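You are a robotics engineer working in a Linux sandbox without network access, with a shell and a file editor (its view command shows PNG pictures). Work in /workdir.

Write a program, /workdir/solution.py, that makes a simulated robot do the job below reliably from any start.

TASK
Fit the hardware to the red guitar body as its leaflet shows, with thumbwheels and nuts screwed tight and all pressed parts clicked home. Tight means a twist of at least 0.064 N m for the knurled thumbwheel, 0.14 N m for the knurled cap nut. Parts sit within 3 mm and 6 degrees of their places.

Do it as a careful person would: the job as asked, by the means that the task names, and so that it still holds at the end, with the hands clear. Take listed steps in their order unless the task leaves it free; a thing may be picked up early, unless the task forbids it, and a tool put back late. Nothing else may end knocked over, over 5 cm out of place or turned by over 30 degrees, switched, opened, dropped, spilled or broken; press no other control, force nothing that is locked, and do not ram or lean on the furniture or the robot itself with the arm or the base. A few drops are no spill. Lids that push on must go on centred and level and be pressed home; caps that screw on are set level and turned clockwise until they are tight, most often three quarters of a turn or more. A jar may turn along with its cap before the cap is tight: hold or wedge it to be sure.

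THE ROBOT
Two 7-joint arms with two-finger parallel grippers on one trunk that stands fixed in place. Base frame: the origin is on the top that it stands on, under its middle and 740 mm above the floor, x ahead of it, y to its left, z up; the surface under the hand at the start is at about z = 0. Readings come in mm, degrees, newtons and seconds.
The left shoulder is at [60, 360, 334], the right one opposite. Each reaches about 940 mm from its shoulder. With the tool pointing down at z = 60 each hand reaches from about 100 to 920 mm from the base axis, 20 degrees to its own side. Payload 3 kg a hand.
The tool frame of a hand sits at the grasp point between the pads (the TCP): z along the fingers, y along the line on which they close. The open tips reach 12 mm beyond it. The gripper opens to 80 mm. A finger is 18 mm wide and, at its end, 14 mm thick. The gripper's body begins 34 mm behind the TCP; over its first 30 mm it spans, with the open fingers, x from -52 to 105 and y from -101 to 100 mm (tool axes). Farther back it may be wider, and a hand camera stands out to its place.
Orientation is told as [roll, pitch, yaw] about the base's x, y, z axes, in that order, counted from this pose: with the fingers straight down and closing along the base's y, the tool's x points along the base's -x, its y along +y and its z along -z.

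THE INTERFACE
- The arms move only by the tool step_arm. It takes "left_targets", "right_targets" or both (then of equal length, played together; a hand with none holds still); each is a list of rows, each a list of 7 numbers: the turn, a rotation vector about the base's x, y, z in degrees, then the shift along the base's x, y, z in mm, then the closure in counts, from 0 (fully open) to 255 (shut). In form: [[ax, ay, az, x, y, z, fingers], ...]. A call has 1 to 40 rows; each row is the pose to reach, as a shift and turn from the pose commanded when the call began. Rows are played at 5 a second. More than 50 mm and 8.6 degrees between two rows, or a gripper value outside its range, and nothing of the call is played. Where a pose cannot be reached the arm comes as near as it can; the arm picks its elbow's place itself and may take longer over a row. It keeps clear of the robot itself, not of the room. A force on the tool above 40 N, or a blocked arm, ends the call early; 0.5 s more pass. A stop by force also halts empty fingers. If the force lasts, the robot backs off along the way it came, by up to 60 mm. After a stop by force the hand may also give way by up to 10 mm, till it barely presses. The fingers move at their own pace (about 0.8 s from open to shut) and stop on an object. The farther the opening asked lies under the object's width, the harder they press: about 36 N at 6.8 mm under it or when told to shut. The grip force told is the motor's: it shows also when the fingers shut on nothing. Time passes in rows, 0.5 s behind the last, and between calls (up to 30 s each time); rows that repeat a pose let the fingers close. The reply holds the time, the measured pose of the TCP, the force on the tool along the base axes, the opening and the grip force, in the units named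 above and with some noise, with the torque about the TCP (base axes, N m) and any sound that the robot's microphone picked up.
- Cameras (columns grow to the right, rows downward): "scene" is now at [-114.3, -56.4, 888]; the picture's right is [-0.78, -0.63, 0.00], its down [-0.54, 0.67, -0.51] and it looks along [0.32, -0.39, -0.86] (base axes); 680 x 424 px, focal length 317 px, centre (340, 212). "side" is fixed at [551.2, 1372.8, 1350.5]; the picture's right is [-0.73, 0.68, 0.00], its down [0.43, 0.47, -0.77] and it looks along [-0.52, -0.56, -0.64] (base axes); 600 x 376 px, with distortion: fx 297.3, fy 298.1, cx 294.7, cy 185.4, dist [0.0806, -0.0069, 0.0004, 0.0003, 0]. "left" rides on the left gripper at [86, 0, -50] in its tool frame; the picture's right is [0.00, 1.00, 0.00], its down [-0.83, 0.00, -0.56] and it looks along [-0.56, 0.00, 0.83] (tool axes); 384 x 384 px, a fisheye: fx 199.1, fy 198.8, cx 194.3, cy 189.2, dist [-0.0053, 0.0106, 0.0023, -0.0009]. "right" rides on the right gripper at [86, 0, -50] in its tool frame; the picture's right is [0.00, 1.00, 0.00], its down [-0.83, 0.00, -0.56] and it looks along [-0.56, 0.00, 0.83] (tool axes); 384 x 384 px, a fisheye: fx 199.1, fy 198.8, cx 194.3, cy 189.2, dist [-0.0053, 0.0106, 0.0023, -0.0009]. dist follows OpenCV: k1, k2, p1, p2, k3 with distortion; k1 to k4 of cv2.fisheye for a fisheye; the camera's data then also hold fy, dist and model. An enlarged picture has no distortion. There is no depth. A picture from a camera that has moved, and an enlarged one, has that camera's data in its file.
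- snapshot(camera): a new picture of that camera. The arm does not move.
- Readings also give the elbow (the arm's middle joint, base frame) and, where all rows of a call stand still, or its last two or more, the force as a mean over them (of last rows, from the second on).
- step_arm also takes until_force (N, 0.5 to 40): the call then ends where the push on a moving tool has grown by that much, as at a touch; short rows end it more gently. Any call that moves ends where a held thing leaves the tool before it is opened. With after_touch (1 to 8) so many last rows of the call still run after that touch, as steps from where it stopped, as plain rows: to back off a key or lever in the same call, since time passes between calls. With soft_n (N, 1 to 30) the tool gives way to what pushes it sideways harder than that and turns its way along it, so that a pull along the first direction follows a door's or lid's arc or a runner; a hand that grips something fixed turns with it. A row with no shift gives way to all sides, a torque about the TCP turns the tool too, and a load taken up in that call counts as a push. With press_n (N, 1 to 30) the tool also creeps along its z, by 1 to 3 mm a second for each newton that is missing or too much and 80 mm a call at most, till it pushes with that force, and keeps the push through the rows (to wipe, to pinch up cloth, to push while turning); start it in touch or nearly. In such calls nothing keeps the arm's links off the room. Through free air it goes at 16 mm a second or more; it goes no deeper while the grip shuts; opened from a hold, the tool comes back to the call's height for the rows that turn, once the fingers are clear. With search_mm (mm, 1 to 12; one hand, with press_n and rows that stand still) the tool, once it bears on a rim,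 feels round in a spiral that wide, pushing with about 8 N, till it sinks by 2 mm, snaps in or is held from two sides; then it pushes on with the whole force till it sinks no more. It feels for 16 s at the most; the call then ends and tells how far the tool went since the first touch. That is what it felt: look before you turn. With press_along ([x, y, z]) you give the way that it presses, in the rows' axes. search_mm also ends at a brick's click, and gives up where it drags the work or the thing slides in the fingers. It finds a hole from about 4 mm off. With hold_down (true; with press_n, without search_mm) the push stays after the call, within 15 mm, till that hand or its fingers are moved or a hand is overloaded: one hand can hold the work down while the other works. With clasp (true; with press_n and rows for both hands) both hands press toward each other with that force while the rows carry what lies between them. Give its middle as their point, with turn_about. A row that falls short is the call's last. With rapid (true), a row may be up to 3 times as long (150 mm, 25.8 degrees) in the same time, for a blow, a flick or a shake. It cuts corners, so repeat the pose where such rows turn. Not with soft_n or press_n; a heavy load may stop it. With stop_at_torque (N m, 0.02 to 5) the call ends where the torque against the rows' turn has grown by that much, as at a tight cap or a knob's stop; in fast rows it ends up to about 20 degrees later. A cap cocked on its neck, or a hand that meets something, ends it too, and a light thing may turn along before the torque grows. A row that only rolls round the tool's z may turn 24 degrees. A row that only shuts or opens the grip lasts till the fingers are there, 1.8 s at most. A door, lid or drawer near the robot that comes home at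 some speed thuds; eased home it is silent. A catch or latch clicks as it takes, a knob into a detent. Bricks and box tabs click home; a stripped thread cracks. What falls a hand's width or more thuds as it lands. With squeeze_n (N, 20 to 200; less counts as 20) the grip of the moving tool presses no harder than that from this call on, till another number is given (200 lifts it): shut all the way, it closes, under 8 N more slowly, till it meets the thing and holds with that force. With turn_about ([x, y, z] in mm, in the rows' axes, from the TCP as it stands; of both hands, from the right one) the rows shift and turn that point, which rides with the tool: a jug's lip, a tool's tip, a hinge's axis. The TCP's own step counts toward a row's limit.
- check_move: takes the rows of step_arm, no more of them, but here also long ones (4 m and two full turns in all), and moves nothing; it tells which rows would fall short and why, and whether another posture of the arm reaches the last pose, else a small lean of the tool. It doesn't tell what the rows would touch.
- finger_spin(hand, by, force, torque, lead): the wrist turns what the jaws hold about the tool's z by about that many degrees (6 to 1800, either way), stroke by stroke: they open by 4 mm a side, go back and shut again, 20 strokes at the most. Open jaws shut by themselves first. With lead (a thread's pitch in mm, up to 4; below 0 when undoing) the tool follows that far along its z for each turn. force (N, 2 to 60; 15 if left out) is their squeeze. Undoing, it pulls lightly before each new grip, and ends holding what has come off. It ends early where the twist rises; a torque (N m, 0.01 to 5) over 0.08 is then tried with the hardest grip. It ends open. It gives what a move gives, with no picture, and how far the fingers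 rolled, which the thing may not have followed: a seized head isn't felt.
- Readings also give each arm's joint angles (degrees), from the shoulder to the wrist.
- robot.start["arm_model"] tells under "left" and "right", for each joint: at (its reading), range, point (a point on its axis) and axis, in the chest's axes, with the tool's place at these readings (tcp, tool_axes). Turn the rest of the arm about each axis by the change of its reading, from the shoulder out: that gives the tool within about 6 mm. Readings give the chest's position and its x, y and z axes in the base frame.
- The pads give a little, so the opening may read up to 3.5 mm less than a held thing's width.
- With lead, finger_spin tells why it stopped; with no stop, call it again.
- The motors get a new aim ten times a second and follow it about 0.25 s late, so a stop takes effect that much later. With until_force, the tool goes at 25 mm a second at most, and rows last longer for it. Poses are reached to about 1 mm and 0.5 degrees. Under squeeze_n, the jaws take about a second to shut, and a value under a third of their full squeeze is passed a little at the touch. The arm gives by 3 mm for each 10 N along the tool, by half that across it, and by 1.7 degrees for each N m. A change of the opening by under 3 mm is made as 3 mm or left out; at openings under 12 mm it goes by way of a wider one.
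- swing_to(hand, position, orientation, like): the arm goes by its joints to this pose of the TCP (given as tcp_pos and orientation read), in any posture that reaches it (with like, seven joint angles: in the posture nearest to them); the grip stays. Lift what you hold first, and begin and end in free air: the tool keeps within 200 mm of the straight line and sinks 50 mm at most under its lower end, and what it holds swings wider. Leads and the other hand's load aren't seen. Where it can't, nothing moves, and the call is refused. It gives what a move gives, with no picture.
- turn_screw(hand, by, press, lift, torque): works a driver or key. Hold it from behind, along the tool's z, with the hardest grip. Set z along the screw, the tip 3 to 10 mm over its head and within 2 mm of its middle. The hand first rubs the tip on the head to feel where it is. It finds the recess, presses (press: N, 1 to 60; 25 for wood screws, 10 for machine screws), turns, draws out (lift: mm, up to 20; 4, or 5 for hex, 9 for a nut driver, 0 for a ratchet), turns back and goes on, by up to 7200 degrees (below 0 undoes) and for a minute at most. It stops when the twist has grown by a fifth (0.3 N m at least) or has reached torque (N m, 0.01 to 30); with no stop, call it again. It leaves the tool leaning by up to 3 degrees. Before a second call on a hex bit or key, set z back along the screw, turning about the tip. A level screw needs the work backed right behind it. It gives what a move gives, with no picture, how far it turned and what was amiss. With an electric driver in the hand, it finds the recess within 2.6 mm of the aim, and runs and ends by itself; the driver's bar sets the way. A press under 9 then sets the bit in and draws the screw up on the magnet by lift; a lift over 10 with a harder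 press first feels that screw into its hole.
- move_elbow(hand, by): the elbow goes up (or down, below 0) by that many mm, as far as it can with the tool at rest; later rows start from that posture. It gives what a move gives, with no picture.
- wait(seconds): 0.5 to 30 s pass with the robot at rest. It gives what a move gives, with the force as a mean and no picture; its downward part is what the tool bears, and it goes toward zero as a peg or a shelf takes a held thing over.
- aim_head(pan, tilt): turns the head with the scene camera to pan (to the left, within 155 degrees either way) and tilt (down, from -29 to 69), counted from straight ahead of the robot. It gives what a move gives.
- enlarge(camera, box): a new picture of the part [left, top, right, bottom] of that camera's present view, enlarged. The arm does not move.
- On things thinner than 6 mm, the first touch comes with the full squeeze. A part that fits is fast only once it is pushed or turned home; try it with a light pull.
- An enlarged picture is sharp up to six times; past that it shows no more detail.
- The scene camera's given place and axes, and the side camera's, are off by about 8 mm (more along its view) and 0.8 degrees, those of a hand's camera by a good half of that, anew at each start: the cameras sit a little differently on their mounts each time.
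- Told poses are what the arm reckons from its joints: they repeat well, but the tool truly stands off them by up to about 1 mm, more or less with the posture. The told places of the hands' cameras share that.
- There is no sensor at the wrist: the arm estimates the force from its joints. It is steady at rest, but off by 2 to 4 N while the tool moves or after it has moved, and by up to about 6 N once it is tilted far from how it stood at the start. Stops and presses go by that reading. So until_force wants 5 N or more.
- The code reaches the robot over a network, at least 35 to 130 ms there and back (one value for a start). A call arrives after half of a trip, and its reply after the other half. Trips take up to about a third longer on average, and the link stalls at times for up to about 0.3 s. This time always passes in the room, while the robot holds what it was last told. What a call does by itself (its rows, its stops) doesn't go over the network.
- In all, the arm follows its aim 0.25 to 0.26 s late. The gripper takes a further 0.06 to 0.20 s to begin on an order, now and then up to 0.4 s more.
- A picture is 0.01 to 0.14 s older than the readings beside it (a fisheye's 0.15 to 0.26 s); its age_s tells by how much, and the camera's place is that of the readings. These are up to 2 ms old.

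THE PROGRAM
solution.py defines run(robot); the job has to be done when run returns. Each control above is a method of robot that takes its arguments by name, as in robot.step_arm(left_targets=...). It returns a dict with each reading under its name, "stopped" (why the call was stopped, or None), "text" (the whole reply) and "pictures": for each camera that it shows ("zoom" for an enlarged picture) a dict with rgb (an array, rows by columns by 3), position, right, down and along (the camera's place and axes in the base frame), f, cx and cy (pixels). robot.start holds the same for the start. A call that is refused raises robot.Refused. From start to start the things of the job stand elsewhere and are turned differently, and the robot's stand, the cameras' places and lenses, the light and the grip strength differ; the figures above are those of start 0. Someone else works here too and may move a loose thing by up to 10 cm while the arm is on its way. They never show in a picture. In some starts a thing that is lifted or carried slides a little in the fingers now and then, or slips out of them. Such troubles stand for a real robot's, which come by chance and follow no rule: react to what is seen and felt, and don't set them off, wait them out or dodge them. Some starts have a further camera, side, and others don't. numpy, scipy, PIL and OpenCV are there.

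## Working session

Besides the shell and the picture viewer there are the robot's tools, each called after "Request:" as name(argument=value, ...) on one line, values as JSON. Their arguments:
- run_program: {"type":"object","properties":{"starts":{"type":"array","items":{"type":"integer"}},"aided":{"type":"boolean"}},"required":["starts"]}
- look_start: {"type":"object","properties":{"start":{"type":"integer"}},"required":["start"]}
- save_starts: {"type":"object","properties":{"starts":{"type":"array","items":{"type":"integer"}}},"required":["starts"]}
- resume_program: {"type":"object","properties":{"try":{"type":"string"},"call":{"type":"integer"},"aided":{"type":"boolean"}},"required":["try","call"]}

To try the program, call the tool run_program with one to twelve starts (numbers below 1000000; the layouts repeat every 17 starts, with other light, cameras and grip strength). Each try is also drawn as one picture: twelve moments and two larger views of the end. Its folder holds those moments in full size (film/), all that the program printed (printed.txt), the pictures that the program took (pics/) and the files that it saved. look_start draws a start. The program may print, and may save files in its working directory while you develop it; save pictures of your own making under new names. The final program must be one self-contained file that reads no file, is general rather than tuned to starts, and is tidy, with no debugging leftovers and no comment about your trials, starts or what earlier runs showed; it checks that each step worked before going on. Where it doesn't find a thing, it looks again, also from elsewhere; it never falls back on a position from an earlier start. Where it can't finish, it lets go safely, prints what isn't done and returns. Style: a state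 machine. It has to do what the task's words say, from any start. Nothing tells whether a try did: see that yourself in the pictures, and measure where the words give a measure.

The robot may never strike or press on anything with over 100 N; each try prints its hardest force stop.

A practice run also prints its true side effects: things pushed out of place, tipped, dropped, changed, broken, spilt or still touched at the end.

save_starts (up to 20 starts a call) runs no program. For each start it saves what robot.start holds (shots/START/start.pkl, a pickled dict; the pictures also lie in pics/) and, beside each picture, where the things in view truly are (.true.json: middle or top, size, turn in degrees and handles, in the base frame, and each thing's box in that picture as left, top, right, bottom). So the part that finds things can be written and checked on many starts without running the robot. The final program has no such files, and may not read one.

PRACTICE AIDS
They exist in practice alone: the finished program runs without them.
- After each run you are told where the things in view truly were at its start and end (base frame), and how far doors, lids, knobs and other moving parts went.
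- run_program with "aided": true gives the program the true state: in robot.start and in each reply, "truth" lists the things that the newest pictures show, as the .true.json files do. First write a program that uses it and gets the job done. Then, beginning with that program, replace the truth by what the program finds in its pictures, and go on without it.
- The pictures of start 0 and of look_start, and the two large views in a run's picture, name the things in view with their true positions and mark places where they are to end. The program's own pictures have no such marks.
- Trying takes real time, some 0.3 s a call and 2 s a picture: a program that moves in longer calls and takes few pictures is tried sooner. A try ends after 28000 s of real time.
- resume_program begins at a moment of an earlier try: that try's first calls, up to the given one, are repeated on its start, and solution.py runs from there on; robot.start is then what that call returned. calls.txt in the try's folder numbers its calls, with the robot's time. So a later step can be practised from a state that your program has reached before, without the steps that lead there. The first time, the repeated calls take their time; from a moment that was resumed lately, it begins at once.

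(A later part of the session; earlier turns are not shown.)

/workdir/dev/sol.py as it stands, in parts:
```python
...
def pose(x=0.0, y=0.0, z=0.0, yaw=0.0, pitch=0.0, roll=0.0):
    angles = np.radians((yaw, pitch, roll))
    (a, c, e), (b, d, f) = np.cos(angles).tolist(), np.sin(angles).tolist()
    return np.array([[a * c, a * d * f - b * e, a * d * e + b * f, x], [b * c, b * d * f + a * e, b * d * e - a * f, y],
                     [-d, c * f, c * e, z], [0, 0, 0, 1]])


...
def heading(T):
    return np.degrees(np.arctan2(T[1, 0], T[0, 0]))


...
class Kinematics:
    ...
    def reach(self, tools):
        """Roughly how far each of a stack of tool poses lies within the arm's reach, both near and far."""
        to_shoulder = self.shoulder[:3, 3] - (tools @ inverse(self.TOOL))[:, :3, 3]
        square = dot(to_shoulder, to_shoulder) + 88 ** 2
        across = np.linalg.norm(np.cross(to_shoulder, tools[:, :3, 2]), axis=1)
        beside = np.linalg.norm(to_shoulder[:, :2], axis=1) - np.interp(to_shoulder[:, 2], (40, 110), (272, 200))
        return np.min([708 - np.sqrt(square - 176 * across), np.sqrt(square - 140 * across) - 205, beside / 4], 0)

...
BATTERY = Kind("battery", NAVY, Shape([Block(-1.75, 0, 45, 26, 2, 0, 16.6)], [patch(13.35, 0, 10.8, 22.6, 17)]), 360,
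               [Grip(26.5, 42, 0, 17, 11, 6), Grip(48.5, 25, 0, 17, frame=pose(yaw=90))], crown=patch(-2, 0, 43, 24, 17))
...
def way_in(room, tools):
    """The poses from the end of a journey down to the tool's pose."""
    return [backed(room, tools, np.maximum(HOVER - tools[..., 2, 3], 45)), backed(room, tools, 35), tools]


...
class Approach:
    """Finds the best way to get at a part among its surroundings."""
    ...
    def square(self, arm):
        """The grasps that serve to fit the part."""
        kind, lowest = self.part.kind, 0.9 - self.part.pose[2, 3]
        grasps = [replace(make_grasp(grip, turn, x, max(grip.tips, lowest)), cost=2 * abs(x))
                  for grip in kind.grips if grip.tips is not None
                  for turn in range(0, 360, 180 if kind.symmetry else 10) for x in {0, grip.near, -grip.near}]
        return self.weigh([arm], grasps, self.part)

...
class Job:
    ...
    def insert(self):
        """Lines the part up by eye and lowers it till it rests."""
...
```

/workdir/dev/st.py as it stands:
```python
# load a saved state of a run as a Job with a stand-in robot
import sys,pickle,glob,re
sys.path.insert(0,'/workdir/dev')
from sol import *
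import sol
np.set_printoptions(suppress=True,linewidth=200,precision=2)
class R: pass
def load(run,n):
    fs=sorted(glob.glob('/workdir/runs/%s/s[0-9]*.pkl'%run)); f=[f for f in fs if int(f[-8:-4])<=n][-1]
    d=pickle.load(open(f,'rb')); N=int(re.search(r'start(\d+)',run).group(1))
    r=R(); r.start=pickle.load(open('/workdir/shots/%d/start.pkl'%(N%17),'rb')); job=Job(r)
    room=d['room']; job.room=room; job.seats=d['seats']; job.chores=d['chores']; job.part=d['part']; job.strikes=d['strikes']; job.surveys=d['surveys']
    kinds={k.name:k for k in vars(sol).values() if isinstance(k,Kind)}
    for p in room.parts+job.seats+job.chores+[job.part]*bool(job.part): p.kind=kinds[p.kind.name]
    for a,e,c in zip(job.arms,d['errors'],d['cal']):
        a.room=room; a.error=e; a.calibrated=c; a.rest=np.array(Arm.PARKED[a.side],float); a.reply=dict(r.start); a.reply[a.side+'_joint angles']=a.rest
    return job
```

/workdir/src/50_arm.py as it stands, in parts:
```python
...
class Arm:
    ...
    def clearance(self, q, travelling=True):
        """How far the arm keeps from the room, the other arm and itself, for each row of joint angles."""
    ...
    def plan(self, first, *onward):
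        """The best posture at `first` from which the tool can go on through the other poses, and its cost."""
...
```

```bash
cd /workdir && cat > /tmp/t.py <<'E'
import sys; sys.path.insert(0,'/workdir/dev')
from st import *
for run,n in (('033_start46',854),('033_start46',889),('033_start46',986)):
    job=load(run,n); arm=job.right; room=job.room
    p=[p for p in room.loose if p.kind is BATTERY][0]; a=Approach(job.arms,room,p,job.random)
    print(p.pose[:3,3],heading(p.pose))
    for g in a.square(arm)[:6]:
        T=p.pose@g.tool; w=way_in(room,T)
        print('  c%.0f'%g.cost,'cl%.1f'%a.relief.clearance(T[None],g.gap,p)[0],'reach',arm.kinematics.reach(np.array(w)),arm.plan(*w)[1],w[0][:3,3])
E
python3 /tmp/t.py; ls runs/033_start44/pics | sed -n 1,4p;  ls runs/033_start44/pics | wc -l
```

```text
[ 80.12 128.16   0.  ] 0.0
  c0 cl14.5 reach [54.18 61.61 70.59] inf [ 83.71 128.16 140.  ]
  c12 cl8.9 reach [54.1  61.55 70.54] inf [ 76.66 128.16 140.  ]
  c12 cl20.2 reach [54.27 61.68 70.66] inf [ 90.75 128.16 140.  ]
  c0 cl14.5 reach [54.18 61.61 70.59] inf [ 83.71 128.16 140.  ]
  c12 cl20.2 reach [54.27 61.68 70.66] inf [ 90.75 128.16 140.  ]
  c12 cl8.9 reach [54.1  61.55 70.54] inf [ 76.66 128.16 140.  ]
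[183.78 218.16   0.  ] 0.0
  c0 cl26.9 reach [81.36 87.7  96.26] inf [210.74 218.16 140.  ]
  c16 cl5.3 reach [80.94 87.36 95.96] inf [203.97 218.16 140.  ]
  c12 cl32.5 reach [81.79 88.05 96.58] inf [217.45 218.16 140.  ]
  c0 cl26.9 reach [81.36 87.7  96.26] inf [210.74 218.16 140.  ]
  c12 cl32.5 reach [81.79 88.05 96.58] inf [217.45 218.16 140.  ]
  c16 cl5.3 reach [80.94 87.36 95.96] inf [203.97 218.16 140.  ]
[183.78 218.16   0.  ] 119.99999999999999
  c0 cl49.7 reach [72.51 85.05 96.26] 86.17957646696885 [203.87 183.36 140.  ]
  c12 cl50.7 reach [71.45 83.95 95.15] 76.08842299119827 [206.89 178.13 140.  ]
  c12 cl43.7 reach [73.59 86.15 97.38] 98.05133163357222 [200.85 188.6  140.  ]
  c508847 cl-86.1 reach [72.51 85.05 96.26] inf [203.87 183.36 140.  ]
  c795245 cl-109.1 reach [73.59 86.15 97.38] inf [200.85 188.6  140.  ]
  c285084 cl-62.9 reach [71.45 83.95 95.15] inf [206.89 178.13 140.  ]
000_left.json
000_left.png
000_right.json
000_right.png
564
```

```bash
cd /workdir/runs/033_start44; awk '/^(55[4-9]|56[0-9]|570|571) /' tap.txt | cut -c1-250 | sed -e 's/step_arm right=//' | grep -v wait; ls pics | grep png | sed -n '/^05[5-8]/p' | tr '\n' ' '; grep -n "enlarge" calls.txt | sed -n 1,3p; ls pics | grep png | tail -3
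```

```text
554 enlarge camera=right box=[84, 162, 159, 237] 
555 839s 1x[-0.3, 0.3, -0.0, 0.2, -0.2, -2.3, 0.0] -> [505.1, -514.6, 63.0] F[0.3, 0.7, 1.5] gap79.7 q[-19, 19, 0, 140, -2, 25, -193] 
557 841s 1x[0.2, 0.1, -0.1, -0.5, 0.4, 0.5, 0.0] -> [504.3, -514.0, 64.3] F[-1.2, 0.5, 1.4] gap79.7 q[-19, 19, 0, 140, -2, 26, -193] 
559 843s 1x[-0.0, -0.4, -0.0, 0.4, -0.2, -0.4, 0.0] -> [504.7, -514.4, 63.0] F[-0.5, 0.8, 1.1] gap79.7 q[-19, 19, 0, 140, -2, 24, -194] 
561 845s 1x[-0.3, 0.3, -0.0, -0.0, 0.3, 0.6, 0.0] -> [505.0, -514.7, 64.2] F[-1.5, 0.6, 0.4] gap79.7 q[-19, 19, 0, 140, -2, 25, -193] 
562 846s 4x[0.2, 0.1, -0.1, -0.3, 0.5, -30.5, 0.0] until_force=10 -> [504.7, -514.3, 33.8] F[0.9, 2.7, 1.3] gap79.7 q[-19, 24, 0, 139, -3, 21, -193] 
564 849s 4x[0.0, 0.0, 0.0, 0.0, 0.0, -5.0, 0.0] until_force=7 -> [504.6, -514.0, 30.6] F[0.6, 2.1, 1.4] gap79.7 q[-19, 25, 0, 139, -3, 20, -193] stopped in row 4: the force on the tool changed by as much as was asked
565 854s 22x[0.0, 0.0, 0.0, -14.9, -55.7, 0.0, 0.0] press_n=5 press_along=[0, 0, -1] -> [489.7, -569.0, 27.0] F[0.8, 4.0, 3.0] gap79.7 q[-26, 26, 0, 137, -3, 21, -199] 
566 856s 8x[0.0, 0.0, 0.0, 0.0, 0.0, 113.0, 0.0] -> [489.9, -569.6, 140.1] F[-1.1, 2.4, 0.6] gap79.7 q[-30, 9, 4, 139, -3, 36, -199] 
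567 857s 1x[0, 0, 0, 0, 0, 0, 0] -> [490.0, -569.6, 139.9] F[-1.1, 2.5, 0.5] gap79.7 q[-30, 9, 4, 139, -3, 36, -199] 
568 861s swing_to like=[-29.9, 10.5, 1.0, 134.3, 11.2, 45.2, -79.6] -> [488.8, -576.5, 145.2] F[1.2, 1.6, -0.7] gap79.7 q[-27, 11, -2, 134, 12, 45, -80] 
569 864s swing_to like=[-29.5, 12.1, -2.3, 129.7, 25.8, 54.3, 40.0] -> [498.5, -573.6, 158.9] F[1.1, 1.2, -0.6] gap79.7 q[-28, 12, -4, 130, 26, 54, 40] 
571 enlarge camera=right box=[146, 111, 241, 206] 
057_zoom.png 8:8 11.3 s enlarge
11:11 14.3 s enlarge
14:14 18.4 s enlarge
979_zoom.png
990_zoom.png
993_zoom.png
```

```bash
cd /workdir; wc -l src/*.py; ls runs | tail -20
```

```text
    74 src/00_head.py
    98 src/10_kin.py
   150 src/20_shape.py
   185 src/25_parts.py
   108 src/30_room.py
   210 src/40_view.py
   136 src/45_search.py
   288 src/50_arm.py
   280 src/60_grasp.py
   531 src/70_job.py
  2060 total
023_start3
023_start5
023_start7
024_start0
025_start0
026_start0
027_start12
027_start2
028_start12
029_start14
030_start14
031_start14
032_start0
032_start1
032_start3
032_start5
033_start41
033_start43
033_start44
033_start46
```

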